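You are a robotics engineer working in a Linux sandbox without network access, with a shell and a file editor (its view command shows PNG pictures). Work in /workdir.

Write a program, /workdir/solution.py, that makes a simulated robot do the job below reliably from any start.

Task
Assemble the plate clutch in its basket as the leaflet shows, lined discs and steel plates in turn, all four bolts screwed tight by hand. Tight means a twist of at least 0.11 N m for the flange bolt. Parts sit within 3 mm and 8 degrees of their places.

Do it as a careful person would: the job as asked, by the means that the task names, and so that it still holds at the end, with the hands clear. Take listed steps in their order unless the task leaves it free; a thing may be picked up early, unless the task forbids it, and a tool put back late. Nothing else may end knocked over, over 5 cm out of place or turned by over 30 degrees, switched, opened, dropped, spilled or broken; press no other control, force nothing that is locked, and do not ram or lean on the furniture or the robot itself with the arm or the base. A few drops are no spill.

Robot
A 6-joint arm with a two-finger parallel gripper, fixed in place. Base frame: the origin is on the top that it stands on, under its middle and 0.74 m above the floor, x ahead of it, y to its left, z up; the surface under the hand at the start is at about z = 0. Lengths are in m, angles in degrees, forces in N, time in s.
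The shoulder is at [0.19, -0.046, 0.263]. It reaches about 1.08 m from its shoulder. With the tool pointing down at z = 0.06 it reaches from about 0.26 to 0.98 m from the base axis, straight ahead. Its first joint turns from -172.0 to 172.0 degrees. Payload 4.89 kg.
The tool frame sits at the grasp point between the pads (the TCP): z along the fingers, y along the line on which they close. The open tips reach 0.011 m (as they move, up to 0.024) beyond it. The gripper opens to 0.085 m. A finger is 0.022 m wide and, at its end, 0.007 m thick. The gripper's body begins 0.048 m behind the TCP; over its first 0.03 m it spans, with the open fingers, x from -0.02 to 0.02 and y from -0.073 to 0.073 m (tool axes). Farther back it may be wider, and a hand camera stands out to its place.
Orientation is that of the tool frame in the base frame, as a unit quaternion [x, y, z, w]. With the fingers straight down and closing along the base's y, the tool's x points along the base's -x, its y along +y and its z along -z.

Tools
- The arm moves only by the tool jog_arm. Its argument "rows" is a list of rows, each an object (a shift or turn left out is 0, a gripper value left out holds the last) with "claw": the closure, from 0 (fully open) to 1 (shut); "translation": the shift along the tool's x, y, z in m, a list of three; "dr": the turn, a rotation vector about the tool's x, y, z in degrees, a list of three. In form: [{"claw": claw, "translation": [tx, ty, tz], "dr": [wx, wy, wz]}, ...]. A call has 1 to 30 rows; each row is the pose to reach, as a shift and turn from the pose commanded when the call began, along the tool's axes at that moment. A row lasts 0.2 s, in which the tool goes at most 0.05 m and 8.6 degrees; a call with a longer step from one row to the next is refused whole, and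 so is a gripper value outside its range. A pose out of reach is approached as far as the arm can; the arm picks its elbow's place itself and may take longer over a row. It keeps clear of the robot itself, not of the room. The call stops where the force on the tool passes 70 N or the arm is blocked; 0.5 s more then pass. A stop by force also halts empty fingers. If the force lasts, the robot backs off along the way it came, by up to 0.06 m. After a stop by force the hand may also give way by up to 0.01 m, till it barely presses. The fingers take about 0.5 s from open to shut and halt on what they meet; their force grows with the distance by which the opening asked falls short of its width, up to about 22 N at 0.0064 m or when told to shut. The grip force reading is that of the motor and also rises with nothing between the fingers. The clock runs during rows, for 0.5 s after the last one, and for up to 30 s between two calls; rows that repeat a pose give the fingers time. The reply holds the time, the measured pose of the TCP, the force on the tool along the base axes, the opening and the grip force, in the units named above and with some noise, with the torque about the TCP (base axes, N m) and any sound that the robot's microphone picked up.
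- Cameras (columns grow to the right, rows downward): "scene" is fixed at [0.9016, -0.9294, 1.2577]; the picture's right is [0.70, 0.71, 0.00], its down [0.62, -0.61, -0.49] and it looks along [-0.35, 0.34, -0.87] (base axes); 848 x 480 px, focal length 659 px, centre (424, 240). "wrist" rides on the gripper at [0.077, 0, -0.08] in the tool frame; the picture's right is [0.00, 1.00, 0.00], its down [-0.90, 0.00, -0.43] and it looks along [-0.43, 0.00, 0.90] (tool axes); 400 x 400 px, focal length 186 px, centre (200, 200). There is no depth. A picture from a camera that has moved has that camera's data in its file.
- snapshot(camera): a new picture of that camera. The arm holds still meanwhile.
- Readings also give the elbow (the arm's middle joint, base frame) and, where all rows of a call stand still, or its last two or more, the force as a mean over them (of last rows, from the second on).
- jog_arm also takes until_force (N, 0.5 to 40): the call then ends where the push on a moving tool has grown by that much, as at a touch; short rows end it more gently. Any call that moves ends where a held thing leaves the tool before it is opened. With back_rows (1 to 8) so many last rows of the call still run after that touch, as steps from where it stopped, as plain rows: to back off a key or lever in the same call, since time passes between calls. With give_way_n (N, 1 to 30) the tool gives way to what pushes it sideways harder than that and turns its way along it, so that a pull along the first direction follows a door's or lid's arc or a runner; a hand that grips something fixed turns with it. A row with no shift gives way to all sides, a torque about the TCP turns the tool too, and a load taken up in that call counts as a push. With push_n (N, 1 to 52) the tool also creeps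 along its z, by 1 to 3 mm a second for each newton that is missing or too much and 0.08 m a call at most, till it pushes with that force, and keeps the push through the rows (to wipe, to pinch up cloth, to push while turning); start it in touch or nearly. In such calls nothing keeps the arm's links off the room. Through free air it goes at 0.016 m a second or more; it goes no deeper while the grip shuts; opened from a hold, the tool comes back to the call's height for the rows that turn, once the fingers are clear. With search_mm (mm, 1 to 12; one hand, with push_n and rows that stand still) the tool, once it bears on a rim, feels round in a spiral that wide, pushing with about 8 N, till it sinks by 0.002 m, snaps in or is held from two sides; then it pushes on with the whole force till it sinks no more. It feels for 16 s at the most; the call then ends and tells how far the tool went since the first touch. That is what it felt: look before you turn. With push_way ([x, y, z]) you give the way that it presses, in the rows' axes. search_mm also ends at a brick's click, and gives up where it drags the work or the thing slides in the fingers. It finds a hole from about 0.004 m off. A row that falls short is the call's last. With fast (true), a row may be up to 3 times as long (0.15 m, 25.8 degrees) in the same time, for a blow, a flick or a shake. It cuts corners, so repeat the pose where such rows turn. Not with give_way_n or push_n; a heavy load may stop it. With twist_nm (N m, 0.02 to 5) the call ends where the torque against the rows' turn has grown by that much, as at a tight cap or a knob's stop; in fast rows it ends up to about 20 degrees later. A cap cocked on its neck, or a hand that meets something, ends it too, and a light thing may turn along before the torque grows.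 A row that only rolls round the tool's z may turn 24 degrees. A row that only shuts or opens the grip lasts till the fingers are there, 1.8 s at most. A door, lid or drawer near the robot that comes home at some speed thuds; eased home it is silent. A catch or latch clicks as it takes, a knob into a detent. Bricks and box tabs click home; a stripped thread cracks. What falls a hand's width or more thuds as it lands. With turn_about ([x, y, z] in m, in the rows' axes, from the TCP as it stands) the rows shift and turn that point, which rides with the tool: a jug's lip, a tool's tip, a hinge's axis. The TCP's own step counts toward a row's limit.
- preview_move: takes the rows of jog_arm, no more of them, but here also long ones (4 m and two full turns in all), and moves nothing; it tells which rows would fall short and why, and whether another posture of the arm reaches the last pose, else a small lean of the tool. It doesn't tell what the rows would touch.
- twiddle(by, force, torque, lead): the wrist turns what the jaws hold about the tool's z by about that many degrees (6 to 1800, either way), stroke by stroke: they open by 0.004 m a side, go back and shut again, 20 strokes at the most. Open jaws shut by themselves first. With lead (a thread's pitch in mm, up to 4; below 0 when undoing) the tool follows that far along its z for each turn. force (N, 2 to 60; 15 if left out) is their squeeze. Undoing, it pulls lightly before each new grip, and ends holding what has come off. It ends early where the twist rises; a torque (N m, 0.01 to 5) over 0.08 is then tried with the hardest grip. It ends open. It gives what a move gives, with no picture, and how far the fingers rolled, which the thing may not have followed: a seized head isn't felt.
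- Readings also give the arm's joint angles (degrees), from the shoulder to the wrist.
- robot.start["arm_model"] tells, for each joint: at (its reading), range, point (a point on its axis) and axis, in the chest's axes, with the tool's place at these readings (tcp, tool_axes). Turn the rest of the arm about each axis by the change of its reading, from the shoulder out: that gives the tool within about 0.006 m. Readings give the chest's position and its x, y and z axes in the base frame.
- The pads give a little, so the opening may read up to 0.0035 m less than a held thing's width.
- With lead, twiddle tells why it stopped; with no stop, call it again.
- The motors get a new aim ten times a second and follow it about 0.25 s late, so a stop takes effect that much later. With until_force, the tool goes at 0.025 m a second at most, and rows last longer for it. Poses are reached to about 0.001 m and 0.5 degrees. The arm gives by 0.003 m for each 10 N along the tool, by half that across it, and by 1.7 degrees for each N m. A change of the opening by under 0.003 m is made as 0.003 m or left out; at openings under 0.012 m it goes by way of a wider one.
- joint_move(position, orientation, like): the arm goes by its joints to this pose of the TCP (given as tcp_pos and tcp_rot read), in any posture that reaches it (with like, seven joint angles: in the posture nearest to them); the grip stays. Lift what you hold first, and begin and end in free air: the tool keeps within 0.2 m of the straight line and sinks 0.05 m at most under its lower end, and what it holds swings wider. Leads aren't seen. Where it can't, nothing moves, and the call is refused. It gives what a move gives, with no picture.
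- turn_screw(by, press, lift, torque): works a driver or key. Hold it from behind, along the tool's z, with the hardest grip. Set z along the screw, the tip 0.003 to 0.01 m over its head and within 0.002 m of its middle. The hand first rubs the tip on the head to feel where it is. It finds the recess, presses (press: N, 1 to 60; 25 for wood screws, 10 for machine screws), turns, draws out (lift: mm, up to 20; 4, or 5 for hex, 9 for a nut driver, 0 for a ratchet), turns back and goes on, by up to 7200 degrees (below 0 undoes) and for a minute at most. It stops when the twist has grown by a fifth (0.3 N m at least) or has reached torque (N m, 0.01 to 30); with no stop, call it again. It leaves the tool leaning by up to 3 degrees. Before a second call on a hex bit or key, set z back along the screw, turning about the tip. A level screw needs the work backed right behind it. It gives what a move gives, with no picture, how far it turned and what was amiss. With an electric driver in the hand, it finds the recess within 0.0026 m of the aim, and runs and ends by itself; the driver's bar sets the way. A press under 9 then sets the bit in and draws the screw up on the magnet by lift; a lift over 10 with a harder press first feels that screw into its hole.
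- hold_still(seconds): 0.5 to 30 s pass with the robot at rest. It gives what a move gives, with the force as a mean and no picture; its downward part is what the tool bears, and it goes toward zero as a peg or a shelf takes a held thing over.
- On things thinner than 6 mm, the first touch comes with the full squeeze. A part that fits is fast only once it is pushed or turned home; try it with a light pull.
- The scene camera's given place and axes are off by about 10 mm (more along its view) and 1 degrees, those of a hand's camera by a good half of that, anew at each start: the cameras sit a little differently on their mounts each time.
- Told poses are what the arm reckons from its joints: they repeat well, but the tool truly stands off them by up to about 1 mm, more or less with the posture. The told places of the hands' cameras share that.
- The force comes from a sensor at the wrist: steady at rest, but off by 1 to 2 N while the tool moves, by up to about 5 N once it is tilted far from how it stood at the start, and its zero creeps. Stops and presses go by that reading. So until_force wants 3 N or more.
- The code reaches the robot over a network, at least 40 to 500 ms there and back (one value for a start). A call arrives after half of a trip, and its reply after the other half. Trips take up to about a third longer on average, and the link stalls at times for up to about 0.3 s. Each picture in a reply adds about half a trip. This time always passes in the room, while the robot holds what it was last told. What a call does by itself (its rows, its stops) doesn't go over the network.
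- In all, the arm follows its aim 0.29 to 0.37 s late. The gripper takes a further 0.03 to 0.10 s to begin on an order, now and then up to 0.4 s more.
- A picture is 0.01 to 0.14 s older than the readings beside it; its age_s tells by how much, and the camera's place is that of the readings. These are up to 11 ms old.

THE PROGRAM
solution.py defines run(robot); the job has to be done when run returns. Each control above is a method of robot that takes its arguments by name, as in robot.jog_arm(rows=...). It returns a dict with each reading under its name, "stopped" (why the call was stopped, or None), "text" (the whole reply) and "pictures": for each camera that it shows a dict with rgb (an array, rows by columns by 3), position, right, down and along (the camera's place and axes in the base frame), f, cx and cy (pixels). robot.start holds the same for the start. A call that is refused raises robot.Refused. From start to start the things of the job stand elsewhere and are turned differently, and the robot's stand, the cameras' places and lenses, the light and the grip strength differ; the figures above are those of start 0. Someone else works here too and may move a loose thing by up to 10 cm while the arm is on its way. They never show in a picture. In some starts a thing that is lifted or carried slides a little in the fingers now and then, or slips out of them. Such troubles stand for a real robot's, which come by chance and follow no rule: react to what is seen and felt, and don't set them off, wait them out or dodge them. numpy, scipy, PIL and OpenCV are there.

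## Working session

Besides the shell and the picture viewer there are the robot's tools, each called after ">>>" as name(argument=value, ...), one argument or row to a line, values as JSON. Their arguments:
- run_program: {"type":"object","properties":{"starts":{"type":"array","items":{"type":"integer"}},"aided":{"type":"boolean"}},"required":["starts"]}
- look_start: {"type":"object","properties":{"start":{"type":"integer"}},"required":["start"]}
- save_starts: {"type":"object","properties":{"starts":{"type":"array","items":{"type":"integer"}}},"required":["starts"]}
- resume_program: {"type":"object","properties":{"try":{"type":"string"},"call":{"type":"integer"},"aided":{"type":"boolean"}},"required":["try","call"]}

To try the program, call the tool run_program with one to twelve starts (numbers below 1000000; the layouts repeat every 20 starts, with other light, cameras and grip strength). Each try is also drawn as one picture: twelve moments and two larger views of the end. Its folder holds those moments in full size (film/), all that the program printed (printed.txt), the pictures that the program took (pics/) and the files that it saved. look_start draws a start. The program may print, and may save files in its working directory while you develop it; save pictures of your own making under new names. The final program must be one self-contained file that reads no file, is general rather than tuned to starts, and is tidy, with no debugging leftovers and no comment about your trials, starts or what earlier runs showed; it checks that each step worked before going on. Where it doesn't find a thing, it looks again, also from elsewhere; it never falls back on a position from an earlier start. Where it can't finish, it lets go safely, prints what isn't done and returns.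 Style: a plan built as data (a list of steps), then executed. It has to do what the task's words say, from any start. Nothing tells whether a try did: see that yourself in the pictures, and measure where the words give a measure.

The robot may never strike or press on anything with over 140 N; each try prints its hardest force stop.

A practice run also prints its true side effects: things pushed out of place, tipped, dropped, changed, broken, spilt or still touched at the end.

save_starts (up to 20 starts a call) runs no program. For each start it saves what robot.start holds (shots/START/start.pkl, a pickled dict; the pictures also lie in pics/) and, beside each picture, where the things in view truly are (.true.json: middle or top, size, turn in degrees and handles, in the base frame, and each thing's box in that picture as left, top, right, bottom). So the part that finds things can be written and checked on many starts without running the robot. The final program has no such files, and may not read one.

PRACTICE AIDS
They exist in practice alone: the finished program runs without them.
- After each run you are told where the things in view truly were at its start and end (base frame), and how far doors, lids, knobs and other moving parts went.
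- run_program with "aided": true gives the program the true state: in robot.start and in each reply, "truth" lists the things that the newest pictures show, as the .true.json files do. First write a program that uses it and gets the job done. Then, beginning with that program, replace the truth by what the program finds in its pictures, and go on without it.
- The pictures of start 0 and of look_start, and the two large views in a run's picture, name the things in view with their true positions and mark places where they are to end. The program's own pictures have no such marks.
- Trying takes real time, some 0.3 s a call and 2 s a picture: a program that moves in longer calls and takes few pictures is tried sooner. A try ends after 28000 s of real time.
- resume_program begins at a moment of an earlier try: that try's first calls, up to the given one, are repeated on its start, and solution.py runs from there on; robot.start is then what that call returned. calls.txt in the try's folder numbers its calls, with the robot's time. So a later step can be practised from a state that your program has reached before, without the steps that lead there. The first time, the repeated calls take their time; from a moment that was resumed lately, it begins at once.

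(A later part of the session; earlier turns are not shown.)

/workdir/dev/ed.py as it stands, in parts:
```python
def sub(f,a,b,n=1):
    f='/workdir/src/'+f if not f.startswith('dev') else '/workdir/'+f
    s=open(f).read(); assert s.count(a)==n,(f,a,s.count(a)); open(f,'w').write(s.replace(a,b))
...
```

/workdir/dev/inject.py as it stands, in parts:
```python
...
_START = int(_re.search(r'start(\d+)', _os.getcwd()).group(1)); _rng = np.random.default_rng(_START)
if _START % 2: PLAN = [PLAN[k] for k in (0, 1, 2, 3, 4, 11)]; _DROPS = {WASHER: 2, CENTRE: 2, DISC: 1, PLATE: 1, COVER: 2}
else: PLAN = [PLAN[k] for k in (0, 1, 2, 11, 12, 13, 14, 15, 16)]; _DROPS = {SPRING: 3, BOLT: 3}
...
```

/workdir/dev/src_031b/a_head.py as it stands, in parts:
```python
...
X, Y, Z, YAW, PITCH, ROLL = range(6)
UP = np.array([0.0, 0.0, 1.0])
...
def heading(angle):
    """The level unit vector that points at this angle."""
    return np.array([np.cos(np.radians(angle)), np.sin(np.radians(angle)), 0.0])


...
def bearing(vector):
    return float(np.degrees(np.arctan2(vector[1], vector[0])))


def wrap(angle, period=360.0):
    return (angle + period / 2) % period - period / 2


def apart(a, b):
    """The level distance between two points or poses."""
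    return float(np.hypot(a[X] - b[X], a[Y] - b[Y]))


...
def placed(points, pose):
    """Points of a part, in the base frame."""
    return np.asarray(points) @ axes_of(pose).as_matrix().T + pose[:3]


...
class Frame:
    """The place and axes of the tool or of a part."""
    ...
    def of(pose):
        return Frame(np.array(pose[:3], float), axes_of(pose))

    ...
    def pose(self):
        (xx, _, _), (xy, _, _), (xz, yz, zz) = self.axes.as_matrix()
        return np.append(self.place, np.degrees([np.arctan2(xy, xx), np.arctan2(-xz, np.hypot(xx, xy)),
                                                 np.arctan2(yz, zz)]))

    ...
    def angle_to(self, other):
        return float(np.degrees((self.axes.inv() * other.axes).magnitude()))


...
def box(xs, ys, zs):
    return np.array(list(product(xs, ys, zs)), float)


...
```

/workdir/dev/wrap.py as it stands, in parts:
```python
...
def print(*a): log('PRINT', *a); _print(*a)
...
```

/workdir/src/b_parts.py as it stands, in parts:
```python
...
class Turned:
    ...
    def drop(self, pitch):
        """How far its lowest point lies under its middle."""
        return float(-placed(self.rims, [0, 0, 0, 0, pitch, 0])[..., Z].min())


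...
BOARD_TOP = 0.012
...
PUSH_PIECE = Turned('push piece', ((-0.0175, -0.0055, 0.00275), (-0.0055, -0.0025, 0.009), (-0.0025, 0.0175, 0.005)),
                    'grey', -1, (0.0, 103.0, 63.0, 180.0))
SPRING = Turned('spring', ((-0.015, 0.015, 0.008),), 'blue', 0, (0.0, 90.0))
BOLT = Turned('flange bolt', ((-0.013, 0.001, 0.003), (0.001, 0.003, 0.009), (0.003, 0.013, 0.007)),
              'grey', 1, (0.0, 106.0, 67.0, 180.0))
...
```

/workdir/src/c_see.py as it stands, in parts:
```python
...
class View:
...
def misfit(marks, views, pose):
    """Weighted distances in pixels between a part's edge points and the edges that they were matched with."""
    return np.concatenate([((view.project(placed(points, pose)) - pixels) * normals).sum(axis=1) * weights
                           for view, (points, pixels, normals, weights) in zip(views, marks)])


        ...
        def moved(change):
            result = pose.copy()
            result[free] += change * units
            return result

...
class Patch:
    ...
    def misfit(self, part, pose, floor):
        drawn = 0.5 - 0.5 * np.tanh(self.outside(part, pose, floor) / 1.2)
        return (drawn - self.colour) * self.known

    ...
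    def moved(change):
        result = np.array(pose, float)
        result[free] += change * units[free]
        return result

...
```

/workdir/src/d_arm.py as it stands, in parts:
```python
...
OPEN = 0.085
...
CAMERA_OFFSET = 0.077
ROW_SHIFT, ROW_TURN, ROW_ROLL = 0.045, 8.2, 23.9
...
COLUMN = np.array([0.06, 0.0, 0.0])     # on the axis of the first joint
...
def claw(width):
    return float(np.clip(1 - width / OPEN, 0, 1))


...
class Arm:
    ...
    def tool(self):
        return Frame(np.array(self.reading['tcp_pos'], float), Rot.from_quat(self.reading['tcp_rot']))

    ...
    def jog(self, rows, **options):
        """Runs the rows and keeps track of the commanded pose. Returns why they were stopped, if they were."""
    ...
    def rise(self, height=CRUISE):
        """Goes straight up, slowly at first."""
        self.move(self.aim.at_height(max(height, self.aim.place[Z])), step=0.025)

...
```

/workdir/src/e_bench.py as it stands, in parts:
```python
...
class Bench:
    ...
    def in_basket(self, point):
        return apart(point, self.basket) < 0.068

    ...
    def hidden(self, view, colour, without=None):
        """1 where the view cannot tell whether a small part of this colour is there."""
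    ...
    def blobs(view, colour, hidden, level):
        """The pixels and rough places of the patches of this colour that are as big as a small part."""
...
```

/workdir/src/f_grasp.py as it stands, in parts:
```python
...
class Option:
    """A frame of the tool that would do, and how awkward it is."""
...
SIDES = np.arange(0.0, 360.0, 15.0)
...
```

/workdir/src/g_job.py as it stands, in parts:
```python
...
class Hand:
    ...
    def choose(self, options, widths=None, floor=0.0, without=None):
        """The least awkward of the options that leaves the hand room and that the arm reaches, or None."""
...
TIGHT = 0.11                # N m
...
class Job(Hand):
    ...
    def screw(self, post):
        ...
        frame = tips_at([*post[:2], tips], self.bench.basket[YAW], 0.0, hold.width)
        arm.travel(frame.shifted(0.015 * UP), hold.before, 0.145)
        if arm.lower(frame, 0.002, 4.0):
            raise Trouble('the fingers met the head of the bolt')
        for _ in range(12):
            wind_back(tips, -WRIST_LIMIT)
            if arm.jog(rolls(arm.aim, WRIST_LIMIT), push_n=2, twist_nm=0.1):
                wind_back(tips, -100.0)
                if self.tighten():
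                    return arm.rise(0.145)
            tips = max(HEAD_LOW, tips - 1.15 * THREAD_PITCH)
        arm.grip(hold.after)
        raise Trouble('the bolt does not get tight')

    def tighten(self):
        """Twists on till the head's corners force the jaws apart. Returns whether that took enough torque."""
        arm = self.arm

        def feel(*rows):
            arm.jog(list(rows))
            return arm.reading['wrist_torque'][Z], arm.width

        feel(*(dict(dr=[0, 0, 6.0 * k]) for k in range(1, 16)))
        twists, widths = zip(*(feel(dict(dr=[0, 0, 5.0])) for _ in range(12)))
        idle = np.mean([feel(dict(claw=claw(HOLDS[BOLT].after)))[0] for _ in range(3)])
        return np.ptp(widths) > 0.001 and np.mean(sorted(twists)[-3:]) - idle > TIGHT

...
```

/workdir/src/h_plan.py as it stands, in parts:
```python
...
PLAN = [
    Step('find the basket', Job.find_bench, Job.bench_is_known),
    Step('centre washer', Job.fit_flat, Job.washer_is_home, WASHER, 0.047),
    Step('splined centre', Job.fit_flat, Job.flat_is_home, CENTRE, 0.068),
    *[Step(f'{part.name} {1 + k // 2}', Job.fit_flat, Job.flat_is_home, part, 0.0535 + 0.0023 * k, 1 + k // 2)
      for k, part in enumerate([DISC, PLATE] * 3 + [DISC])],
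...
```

```bash
cd /workdir; for f in src/*.py; do awk -v f=$f 'length>120{print f":"NR": "length": "$0}' $f; done; cat src/*.py > /tmp/all.py; python3 - <<'E'
import ast,re,collections
s=open('/tmp/all.py').read(); t=ast.parse(s)
names=collections.Counter(re.findall(r'[A-Za-z_]\w*',s))
for n in ast.walk(t):
    if isinstance(n,(ast.FunctionDef,ast.ClassDef)) and names[n.name]<2: print('unused def',n.name)
    if isinstance(n,ast.Name) and isinstance(n.ctx,ast.Store) and names[n.id]<2: print('unused',n.id)
    if isinstance(n,ast.FunctionDef):
        st={x.id for x in ast.walk(n) if isinstance(x,ast.Name) and isinstance(x.ctx,ast.Store)}|{a.arg for a in n.args.args}
        ld={x.id for x in ast.walk(n) if isinstance(x,ast.Name) and isinstance(x.ctx,ast.Load)}
        if st-ld-{'_','self'}: print(n.name,st-ld)
print(re.findall(r'\n\n\n\n+.*',s)[:5])
E
grep -h '# tight' runs/031*/log.txt | sort | uniq -c
```

```text
src/c_see.py:272: 123:         return np.concatenate([patch.misfit(part, moved(change), floor) for patch in patches] + [change * stiffness[free]])
src/d_arm.py:89: 124:             count = int(np.ceil(max(np.linalg.norm(stop.place - last.place) / step, last.angle_to(stop) / ROW_TURN) - 0.02))
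src/d_arm.py:224: 122:         basket = scan(BASKET, basket, views, 0.06, 0.002, heights=np.arange(-0.012, 0.013, 0.006))[0] * [1, 1, 0, 1, 1, 1]
src/e_bench.py:172: 122:         self.things = [thing for thing in self.things if apart(thing.pose, middle) > radius or self.in_basket(thing.pose)]
src/e_bench.py:264: 125:             blobs = [(view, pixel, point) for view in views for pixel, point in self.blobs(view, colour, hidden[view], level)
src/e_bench.py:287: 126:         whole = (boxes[:, :2].min(axis=1) > 5) & (boxes[:, :2] + boxes[:, 2:4] < np.subtract(mask.shape[::-1], 5)).all(axis=1)
src/e_bench.py:315: 122:                 guesses.append((part, floor, [np.array([0, 0, floor + part.drop(pitch), yaw, pitch, 0]) for yaw in yaws]))
src/f_grasp.py:38: 124: TCP_OVER_MIDDLE = {CENTRE: 0.012, DISC: 0.0063, PLATE: 0.0128, COVER: 0.03, PUSH_PIECE: 0.0235, SPRING: 0.0234, BOLT: 0.029}
src/f_grasp.py:121: 122:             frame = Frame.tool(pose[:3] + shift * ahead + (across.max() + across.min()) / 2 * aside, bearing(ahead), lean)
src/g_job.py:81: 122:             option = self.choose([Option(Frame.tool(spot * [1, 1, 0] - CAMERA_OFFSET * heading(side) + height * UP, side),
src/g_job.py:91: 123:             shunned = sum(apart(frame.place, other.place) < 0.004 and frame.angle_to(other) < 12 for other in self.shunned)
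src/g_job.py:92: 122:             return option.awkward + 2 * shunned + (frame.tilt < 30) * abs(wrap(frame.side - self.bench.basket[YAW])) / 360
src/g_job.py:248: 122:             if all(apart(spot, thing.pose) > part.radius + 0.015 for thing in bench.things) and apart(spot, COLUMN) > 0.3:
src/g_job.py:259: 127:         spots = placed(box(np.arange(0.02, 0.2, 0.02), np.arange(-0.36, 0.37, 0.02), (BOARD_TOP + rest + fall,)), bench.basket)
src/g_job.py:290: 128:         poses = (((Frame.of([*spot[:2], z - part.height / 2, yaw, lean, 0]) * Frame(part.height / 2 * UP, Rot.identity())).pose,
src/g_job.py:500: 126:             arm.jog([dict(translation=rows[0]['translation'], claw=claw(hold.after))] * 2 + rows + [dict(rows[-1], claw=1.0)])
unused def __mul__
find_bench {'step'}
bench_is_known {'step'}
fit_push_piece {'step'}
fit_spring {'step'}
[]
     20 # tight True
```

```bash
cd /workdir; python3 - <<'E'
exec(open('dev/ed.py').read())
sub('c_see.py',"""        return np.concatenate([patch.misfit(part, moved(change), floor) for patch in patches] + [change * stiffness[free]])
""","""        misfits = [patch.misfit(part, moved(change), floor) for patch in patches]
        return np.concatenate(misfits + [change * stiffness[free]])
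""")
sub('d_arm.py',"""            count = int(np.ceil(max(np.linalg.norm(stop.place - last.place) / step, last.angle_to(stop) / ROW_TURN) - 0.02))
""","""            rows = max(np.linalg.norm(stop.place - last.place) / step, last.angle_to(stop) / ROW_TURN)
            count = int(np.ceil(rows - 0.02))
""")
sub('d_arm.py',"""heights=np.arange(-0.012, 0.013, 0.006))[0] * [1, 1, 0, 1, 1, 1]
""","""heights=np.arange(-0.012, 0.013, 0.006))[0]
        basket[Z] = 0.0
""")
sub('e_bench.py',"""        self.things = [thing for thing in self.things if apart(thing.pose, middle) > radius or self.in_basket(thing.pose)]
""","""        self.things = [thing for thing in self.things
                       if apart(thing.pose, middle) > radius or self.in_basket(thing.pose)]
""")
sub('e_bench.py',"""            blobs = [(view, pixel, point) for view in views for pixel, point in self.blobs(view, colour, hidden[view], level)
""","""            blobs = [(view, pixel, point) for view in views
                     for pixel, point in self.blobs(view, colour, hidden[view], level)
""")
sub('e_bench.py',"""        whole = (boxes[:, :2].min(axis=1) > 5) & (boxes[:, :2] + boxes[:, 2:4] < np.subtract(mask.shape[::-1], 5)).all(axis=1)
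""","""        whole = ((boxes[:, :2] > 5) & (boxes[:, :2] + boxes[:, 2:4] < np.subtract(mask.shape[::-1], 5))).all(axis=1)
""")
sub('e_bench.py',"""                guesses.append((part, floor, [np.array([0, 0, floor + part.drop(pitch), yaw, pitch, 0]) for yaw in yaws]))
""","""                height = floor + part.drop(pitch)
                guesses.append((part, floor, [np.array([0, 0, height, yaw, pitch, 0]) for yaw in yaws]))
""")
sub('f_grasp.py',"COVER: 0.03, PUSH_PIECE: 0.0235, SPRING: 0.0234, BOLT: 0.029}","COVER: 0.03,\n                   PUSH_PIECE: 0.0235, SPRING: 0.0234, BOLT: 0.029}")
sub('f_grasp.py',"""            frame = Frame.tool(pose[:3] + shift * ahead + (across.max() + across.min()) / 2 * aside, bearing(ahead), lean)
""","""            middle = pose[:3] + (across.max() + across.min()) / 2 * aside
            frame = Frame.tool(middle + shift * ahead, bearing(ahead), lean)
""")
sub('g_job.py',"""            option = self.choose([Option(Frame.tool(spot * [1, 1, 0] - CAMERA_OFFSET * heading(side) + height * UP, side),
                                         (height - 0.13) / 0.03)
                                  for side in basket[YAW] + SIDES[::3] for height in (0.13, 0.16, 0.19)], (OPEN,))
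""","""            frames = [Frame.tool([*spot[:2], height] - CAMERA_OFFSET * heading(side), side)
                      for side in basket[YAW] + SIDES[::3] for height in (0.13, 0.16, 0.19)]
            option = self.choose([Option(frame, (frame.place[Z] - 0.13) / 0.03) for frame in frames], (OPEN,))
""")
sub('g_job.py',"""            shunned = sum(apart(frame.place, other.place) < 0.004 and frame.angle_to(other) < 12 for other in self.shunned)
            return option.awkward + 2 * shunned + (frame.tilt < 30) * abs(wrap(frame.side - self.bench.basket[YAW])) / 360
""","""            misses = sum(apart(frame.place, miss.place) < 0.004 and frame.angle_to(miss) < 12 for miss in self.shunned)
            turn = abs(wrap(frame.side - self.bench.basket[YAW])) if frame.tilt < 30 else 0.0
            return option.awkward + 2 * misses + turn / 360
""")
sub('g_job.py',"""            if all(apart(spot, thing.pose) > part.radius + 0.015 for thing in bench.things) and apart(spot, COLUMN) > 0.3:
""","""            bare = all(apart(spot, thing.pose) > part.radius + 0.015 for thing in bench.things)
            if bare and apart(spot, COLUMN) > 0.3:
""")
sub('g_job.py',"""        spots = placed(box(np.arange(0.02, 0.2, 0.02), np.arange(-0.36, 0.37, 0.02), (BOARD_TOP + rest + fall,)), bench.basket)
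""","""        grid = box(np.arange(0.02, 0.2, 0.02), np.arange(-0.36, 0.37, 0.02), (BOARD_TOP + rest + fall,))
        spots = placed(grid, bench.basket)
""")
sub('g_job.py',"""        poses = (((Frame.of([*spot[:2], z - part.height / 2, yaw, lean, 0]) * Frame(part.height / 2 * UP, Rot.identity())).pose,
""","""        from_foot = Frame(part.height / 2 * UP, Rot.identity())
        poses = (((Frame.of([*spot[:2], z - part.height / 2, yaw, lean, 0]) * from_foot).pose,
""")
sub('g_job.py',"""            arm.jog([dict(translation=rows[0]['translation'], claw=claw(hold.after))] * 2 + rows + [dict(rows[-1], claw=1.0)])
""","""            opening = dict(translation=rows[0]['translation'], claw=claw(hold.after))
            arm.jog([opening] * 2 + rows + [dict(rows[-1], claw=1.0)])
""")
sub('g_job.py',"""                if self.tighten():
                    return arm.rise(0.145)
""","""                twist = self.tighten()
                if twist > TIGHT:
                    print(f'A bolt is tightened with {twist:.2f} N m.')
                    return arm.rise(0.145)
""")
sub('g_job.py','''corners force the jaws apart. Returns whether that took enough torque."""''','''corners force the jaws apart. Returns the torque that this took, or else 0."""''')
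sub('g_job.py',"return np.ptp(widths) > 0.001 and np.mean(sorted(twists)[-3:]) - idle > TIGHT","return np.mean(sorted(twists)[-3:]) - idle if np.ptp(widths) > 0.001 else 0.0")
sub('dev/inject.py',"PLAN = [PLAN[k] for k in (0, 1, 2, 3, 4, 11)]","PLAN = [PLAN[k] for k in (0, 1, 2)]")
sub('dev/inject.py',"CENTRE: 2,","CENTRE: 0,")
E
cat src/*.py | awk 'length>120' | wc -l; dev/build.sh "$(cat dev/inject.py)"
```

```text
0
2099 solution.py
```

>>> run_program(
  starts=[141,147,145],
  aided=true,
)

```text
start 141: the program ran to its end; ended at 446 s after 212 calls; force stops 0; side effects: none; picture: runs/044_start141/film.png
truly, at the start (base frame, m): centre washer middle [0.497, -0.38, 0.021], turned 90.0 degrees; splined centre middle [0.467, -0.485, 0.032], turned 90.0 degrees; lined disc middle [0.287, -0.626, 0.026], turned 90.0 degrees; toothed steel plate middle [0.287, -0.204, 0.025], turned 90.0 degrees; lined disc middle [0.287, -0.77, 0.026], turned 90.0 degrees; toothed steel plate middle [0.287, -0.06, 0.025], turned 90.0 degrees; lined disc middle [0.457, -0.626, 0.026], turned 90.0 degrees; toothed steel plate middle [0.457, -0.204, 0.025], turned 90.0 degrees; lined disc middle [0.457, -0.77, 0.026], turned 90.0 degrees; push piece middle [0.445, -0.341, 0.03], turned 142.0 degrees; spring cover middle [0.457, -0.06, 0.027], turned 90.0 degrees; blue spring middle [0.374, -0.525, 0.027], turned 90.0 degrees; blue spring middle [0.316, -0.534, 0.027], turned -163.0 degrees; blue spring middle [0.278, -0.525, 0.027], turned 90.0 degrees; blue spring middle [0.238, -0.537, 0.027], turned 143.0 degrees; flange bolt middle [0.399, -0.343, 0.022], turned -62.0 degrees
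truly, at the end (base frame, m): splined centre middle [0.297, -0.415, 0.068], turned 90.0 degrees; lined disc middle [0.287, -0.626, 0.026], turned 90.0 degrees; toothed steel plate middle [0.287, -0.204, 0.025], turned 90.0 degrees; lined disc middle [0.287, -0.77, 0.026], turned 90.0 degrees; toothed steel plate middle [0.287, -0.06, 0.025], turned 90.0 degrees; lined disc middle [0.457, -0.626, 0.026], turned 90.0 degrees; toothed steel plate middle [0.457, -0.204, 0.025], turned 90.0 degrees; lined disc middle [0.457, -0.77, 0.026], turned 90.0 degrees; push piece middle [0.445, -0.341, 0.03], turned 142.0 degrees; spring cover middle [0.457, -0.06, 0.027], turned 90.0 degrees; blue spring middle [0.374, -0.525, 0.027], turned 90.0 degrees; blue spring middle [0.316, -0.534, 0.027], turned -163.0 degrees; blue spring middle [0.278, -0.525, 0.027], turned 90.0 degrees; blue spring middle [0.238, -0.537, 0.027], turned 143.0 degrees; flange bolt middle [0.399, -0.343, 0.022], turned -62.0 degrees; flange bolt middle [0.346, -0.305, 0.026], turned 90.0 degrees
centre washer: dropped on purpose
centre washer: no centre washer is within reach
centre washer: the part slipped out of the fingers
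centre washer: dropped on purpose
LEFT [] time 445.5

start 147: the program ran to its end; ended at 308 s after 179 calls; force stops 0; side effects: none; picture: runs/044_start147/film.png
truly, at the start (base frame, m): centre washer middle [0.547, -0.38, 0.021], turned 90.0 degrees; splined centre middle [0.517, -0.485, 0.032], turned 90.0 degrees; lined disc middle [0.337, -0.626, 0.026], turned 90.0 degrees; toothed steel plate middle [0.337, -0.204, 0.025], turned 90.0 degrees; lined disc middle [0.337, -0.77, 0.026], turned 90.0 degrees; toothed steel plate middle [0.337, -0.06, 0.025], turned 90.0 degrees; lined disc middle [0.507, -0.626, 0.026], turned 90.0 degrees; toothed steel plate middle [0.507, -0.204, 0.025], turned 90.0 degrees; lined disc middle [0.507, -0.77, 0.026], turned 90.0 degrees; push piece middle [0.464, -0.354, 0.03], turned -92.0 degrees; spring cover middle [0.507, -0.06, 0.027], turned 90.0 degrees; blue spring middle [0.424, -0.525, 0.027], turned 90.0 degrees; blue spring middle [0.376, -0.525, 0.027], turned 90.0 degrees; blue spring middle [0.318, -0.512, 0.027], turned 11.0 degrees; blue spring middle [0.253, -0.519, 0.027], turned 92.0 degrees; flange bolt middle [0.444, -0.305, 0.026], turned 90.0 degrees
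truly, at the end (base frame, m): centre washer middle [0.45, -0.439, 0.013], turned -4.0 degrees; splined centre middle [0.517, -0.485, 0.032], turned 90.0 degrees; lined disc middle [0.337, -0.626, 0.026], turned 90.0 degrees; toothed steel plate middle [0.337, -0.204, 0.025], turned 90.0 degrees; lined disc middle [0.337, -0.77, 0.026], turned 90.0 degrees; toothed steel plate middle [0.337, -0.06, 0.025], turned 90.0 degrees; lined disc middle [0.507, -0.626, 0.026], turned 90.0 degrees; toothed steel plate middle [0.507, -0.204, 0.025], turned 90.0 degrees; lined disc middle [0.507, -0.77, 0.026], turned 90.0 degrees; push piece middle [0.464, -0.354, 0.03], turned -92.0 degrees; spring cover middle [0.507, -0.06, 0.027], turned 90.0 degrees; blue spring middle [0.424, -0.525, 0.027], turned 90.0 degrees; blue spring middle [0.376, -0.525, 0.027], turned 90.0 degrees; flange bolt middle [0.444, -0.305, 0.026], turned 90.0 degrees; flange bolt middle [0.396, -0.305, 0.026], turned 90.0 degrees; flange bolt middle [0.348, -0.305, 0.026], turned 90.0 degrees
centre washer: dropped on purpose
centre washer: dropped on purpose
centre washer: no centre washer is within reach
centre washer: no centre washer is within reach
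centre washer: no centre washer is within reach
CRASH ution.py", line 2008, in new
    if after: after(self, r, *a, **k)
              ~~~~~^^^^^^^^^^^^^^^^^^
  File "solution.py", line 2093, in _rec
    if _nos[0] > 2: _nos[0] = 0; raise RuntimeError('giving up')
                                 ^^^^^^^^^^^^^^^^^^^^^^^^^^^^^^^
RuntimeError: giving up

start 145: the program ran to its end; ended at 690 s after 330 calls; force stops 0; side effects: none; picture: runs/044_start145/film.png
truly, at the start (base frame, m): centre washer middle [0.547, -0.38, 0.021], turned 90.0 degrees; splined centre middle [0.517, -0.485, 0.032], turned 90.0 degrees; lined disc middle [0.337, -0.626, 0.026], turned 90.0 degrees; toothed steel plate middle [0.337, -0.204, 0.025], turned 90.0 degrees; lined disc middle [0.337, -0.77, 0.026], turned 90.0 degrees; toothed steel plate middle [0.337, -0.06, 0.025], turned 90.0 degrees; lined disc middle [0.507, -0.626, 0.026], turned 90.0 degrees; toothed steel plate middle [0.507, -0.204, 0.025], turned 90.0 degrees; lined disc middle [0.507, -0.77, 0.026], turned 90.0 degrees; push piece middle [0.547, -0.31, 0.032], turned 90.0 degrees; spring cover middle [0.507, -0.06, 0.027], turned 90.0 degrees; blue spring middle [0.424, -0.525, 0.027], turned 90.0 degrees; blue spring middle [0.468, -0.339, 0.027], turned -160.0 degrees; blue spring middle [0.49, -0.385, 0.027], turned -64.0 degrees; blue spring middle [0.28, -0.525, 0.027], turned 90.0 degrees; flange bolt middle [0.444, -0.305, 0.026], turned 90.0 degrees
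truly, at the end (base frame, m): centre washer middle [0.346, -0.416, 0.062], turned -6.0 degrees; splined centre middle [0.517, -0.485, 0.032], turned 90.0 degrees; lined disc middle [0.337, -0.626, 0.026], turned 90.0 degrees; toothed steel plate middle [0.337, -0.204, 0.025], turned 90.0 degrees; lined disc middle [0.337, -0.77, 0.026], turned 90.0 degrees; toothed steel plate middle [0.337, -0.06, 0.025], turned 90.0 degrees; lined disc middle [0.507, -0.626, 0.026], turned 90.0 degrees; toothed steel plate middle [0.507, -0.204, 0.025], turned 90.0 degrees; lined disc middle [0.507, -0.77, 0.026], turned 90.0 degrees; push piece middle [0.547, -0.31, 0.032], turned 90.0 degrees; spring cover middle [0.507, -0.06, 0.027], turned 90.0 degrees; blue spring middle [0.424, -0.525, 0.027], turned 90.0 degrees; blue spring middle [0.468, -0.339, 0.027], turned -160.0 degrees; blue spring middle [0.49, -0.385, 0.027], turned -64.0 degrees; blue spring middle [0.28, -0.525, 0.027], turned 90.0 degrees; flange bolt middle [0.444, -0.305, 0.026], turned 90.0 degrees
centre washer: dropped on purpose
centre washer: dropped on purpose
centre washer: no centre washer is within reach
centre washer: the part slipped out of the fingers
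LEFT ['centre washer'] time 689.4
```

```bash
cd /workdir; for s in 147 145; do echo == $s; awk '/^# take|^# slide|^# insert c/{p=1} /^PRINT|^# check/{print; p=0; next} /^# astray|^# DROP|^# lay|^# near|^# held/{print; next} p&&/push_|until|stopped|# take|# slide|# insert/{print}' runs/044_start$s/log.txt | sed 's/stopped in row [0-9]*: the force on the tool changed.*/TOUCH/; s/  */ /g' | cut -c1-170 | tail -n +18 | head -48; done
```

```text
== 147
# slide [ 462.8 -441.2 13. -0.5 0. 0. ]
112 t196 19 until=3.0 [ 462.7 -441.7 40.8] s45 l0 j74 F [0.0, -0.1, 0.6] Tz 0.0 w0.0 g24 TOUCH
113 t202 25 push_=4 [ 448.3 -438.3 38.7] s45 l0 j73 F [1.5, -0.4, 2.8] Tz 0.01 w0.0 g25
PRINT centre washer: no centre washer is within reach
# check False [] []
# near [('centre washer', array([ 461.4, -441. , 13. , -0.5, 0. , 0. ]), 0.87, 'err [ 0.4 1. -3. ] yaw 0.5 tilt 8')]
# slide [ 461.4 -441. 13. -0.5 0. 0. ]
144 t249 19 until=3.0 [ 461.5 -441.7 40.5] s45 l0 j74 F [-0.1, -0.3, 1.0] Tz 0.0 w0.0 g27 TOUCH
145 t254 25 push_=4 [ 447.4 -438.1 38.6] s45 l0 j73 F [3.5, -0.5, 3.3] Tz -0.05 w0.0 g23
PRINT centre washer: no centre washer is within reach
# check False [] []
# near [('centre washer', array([ 458.1, -440.6, 13. , -0.5, 0. , 0. ]), 0.9, 'err [ 0.1 0.4 -2. ] yaw 1.5 tilt 7')]
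# slide [ 458.1 -440.6 13. -0.5 0. 0. ]
177 t300 20 until=3.0 [ 458.4 -440.5 40.6] s45 l0 j74 F [0.2, -0.4, 0.7] Tz 0.01 w0.0 g26 TOUCH
178 t306 25 push_=4 [ 446.3 -437.3 37.5] s45 l0 j74 F [8.1, 0.0, 5.0] Tz -0.13 w0.0 g23
PRINT centre washer: no centre washer is within reach
PRINT CRASH ution.py", line 2008, in new
== 145
107 t202 20 until=3.0 [ 458.2 -445.3 40.6] s60 l0 j58 F [-0.5, -0.6, 0.7] Tz 0.0 w0.0 g18 TOUCH
108 t208 25 push_=4 [ 450.4 -443.3 41.7] s61 l1 j58 F [24.0, -7.1, 5.6] Tz 0.06 w0.0 g19
PRINT centre washer: no centre washer is within reach
# check False [] []
# near [('centre washer', array([ 453.6, -445.7, 13. , 0.1, 0. , 0. ]), 0.93, 'err [-0.4 0.3 -2. ] yaw 164.1 tilt 7')]
# take centre washer [ 453.6 -445.7 13. 0.1 0. 0. ] awk 0.5 side 150 tilt 45 room 3.2
140 t262 8 until=4.0 [ 457.9 -449.3 36.4] s150 l45 j-18 F [2.5, -1.6, 0.1] Tz -0.03 w45.4 g0
141 t264 5 until=3.0 [ 457.9 -449. 35.1] s150 l45 j-18 F [2.6, -1.3, 1.5] Tz 0.01 w45.4 g0 TOUCH
# insert centre washer [-12.3 0. 19.9 140.4 37.6 153.3]
# held [-0.2 -0.3 -1.4 0. -0. -0.1] err [ 0.1 0.1 -3.3] yaw 164.1 tilt 7
149 t280 10 until=3.0 [ 350.3 -419.1 96.4] s120 l45 j-5 F [3.3, -1.5, 0.1] Tz 0.18 w38.2 g16
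150 t282 14 until=3.5 [ 350.8 -419.1 89. ] s120 l45 j-5 F [3.5, -1.1, 0.3] Tz 0.22 w38.2 g17 TOUCH
152 t286 12 until=5.0 [ 350.3 -419.3 87.8] s120 l45 j-5 F [2.9, -1.6, 0.1] Tz 0.2 w38.2 g17 TOUCH
154 t290 12 until=5.0 [ 351. -419.7 87.2] s120 l45 j-5 F [3.3, -1.8, 0.2] Tz 0.24 w38.2 g17 TOUCH
# inserted
# check False [([0.347, -0.417, 0.062], 53)] []
# astray [(array([ 346.7, -416.6, 60.6, 0. , 44. , 30.2]), 0.79, 'err [-0.3 0.4 -1.4] yaw -164.0 tilt 53')] [([0.347, -0.417, 0.062], 53)]
# take centre washer [ 346.7 -416.6 60.6 0. 44. 30.2] awk 2.2 side -40 tilt 24 room 8.5
167 t325 8 until=4.0 [ 353.2 -422.4 75. ] s-40 l24 j157 F [1.2, -0.8, 0.7] Tz 0.0 w49.0 g0
# insert centre washer [ -2.4 0. 16.8 -30.6 -24.3 -166.3]
# held [-1.3 -0.2 -0.9 0.1 -0.1 -0.2] err [-0.2 0.4 -2.5] yaw -166.0 tilt 1
174 t337 10 until=3.0 [ 343.4 -417.6 88.9] s32 l27 j61 F [1.1, -0.7, 0.1] Tz 0.08 w37.4 g18
175 t339 10 until=3.5 [ 343.2 -417.4 83.4] s32 l28 j61 F [1.5, -0.4, 0.9] Tz 0.08 w37.4 g18 TOUCH
176 t344 5 push_=5.0 searc=3 [ 342.6 -415.5 79.4] s32 l27 j62 F [1.1, -1.8, -0.3] Tz 0.07 w37.4 g18 the tool went since the first touch: [-0.0009, 0.0019, -0.004] stopped
# inserted
# check False [([0.346, -0.412, 0.062], 44)] []
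# astray [(array([ 345. , -411.8, 61. , -0. , 32.4, -28.5]), 0.73, 'err [-1. 0.2 -1. ] yaw 126.0 tilt 44')] [([0.346, -0.412, 0.062], 44)]
# take centre washer [ 345. -411.8 61. -0. 32.4 -28.5] awk 1.8 side 45 tilt 12 room 9.5
189 t375 8 until=4.0 [ 348.8 -407.9 76.5] s45 l12 j70 F [-0.8, -0.2, 0.3] Tz 0.04 w48.2 g0
# insert centre washer [ -1.9 0. 16.4 40.5 -24. 160.5]
# held [ 0.3 -1.2 -0.5 0. 0.2 0.1] err [-0.3 -0.4 -2.6] yaw 135.1 tilt 4
196 t388 10 until=3.0 [ 350.4 -419.2 87.8] s127 l31 j-12 F [2.1, -1.2, 0.3] Tz 0.06 w37.4 g20
197 t391 10 until=3.5 [ 350.5 -419.4 80.6] s127 l31 j-12 F [2.1, -1.0, 0.2] Tz 0.05 w37.4 g20 TOUCH
199 t394 9 until=5.0 [ 350.4 -419.3 79.6] s127 l31 j-12 F [2.3, -1.3, 0.4] Tz 0.05 w37.4 g20 TOUCH
201 t398 9 until=5.0 [ 351.4 -419.9 78.6] s127 l31 j-12 F [2.3, -0.9, 0.3] Tz 0.08 w37.4 g20 TOUCH
203 t402 9 until=5.0 [ 351.2 -419.5 77.6] s127 l31 j-12 F [1.3, -1.6, 0.7] Tz 0.06 w37.4 g20 TOUCH
# inserted
# check False [([0.347, -0.417, 0.062], 53)] []
# astray [(array([ 346.5, -416.5, 60.5, 0. , 43.7, 30.2]), 0.79, 'err [-0.5 0.5 -1.5] yaw 65.0 tilt 53')] [([0.347, -0.417, 0.062], 53)]
# take centre washer [ 346.5 -416.5 60.5 0. 43.7 30.2] awk 2.2 side -40 tilt 24 room 8.5
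217 t439 7 until=4.0 [ 354. -422.8 75.2] s-40 l24 j157 F [1.6, -1.1, 0.3] Tz 0.0 w48.2 g0
# insert centre washer [ -3. 0. 17.4 -30.7 -24.1 -166.4]
# held [-1.3 -0.1 -1.3 0. -0.2 -0. ] err [-1.2 0.3 -3.2] yaw 44.9 tilt 1
224 t451 10 until=3.0 [ 344. -417.3 90.6] s32 l27 j62 F [1.2, -0.6, 0.0] Tz 0.07 w37.4 g18
225 t454 12 until=3.5 [ 344.1 -417.6 84.3] s32 l27 j62 F [1.6, -0.5, 0.5] Tz 0.1 w37.4 g18 TOUCH
226 t458 5 push_=5.0 searc=3 [ 341.6 -416.5 78.4] s32 l27 j62 F [0.7, -0.7, 0.9] Tz 0.03 w37.4 g18 the tool went since the first touch: [-0.0023, 0.001, -0.0061] stopped 
# inserted
# check False [([0.345, -0.414, 0.064], 32)] []
```

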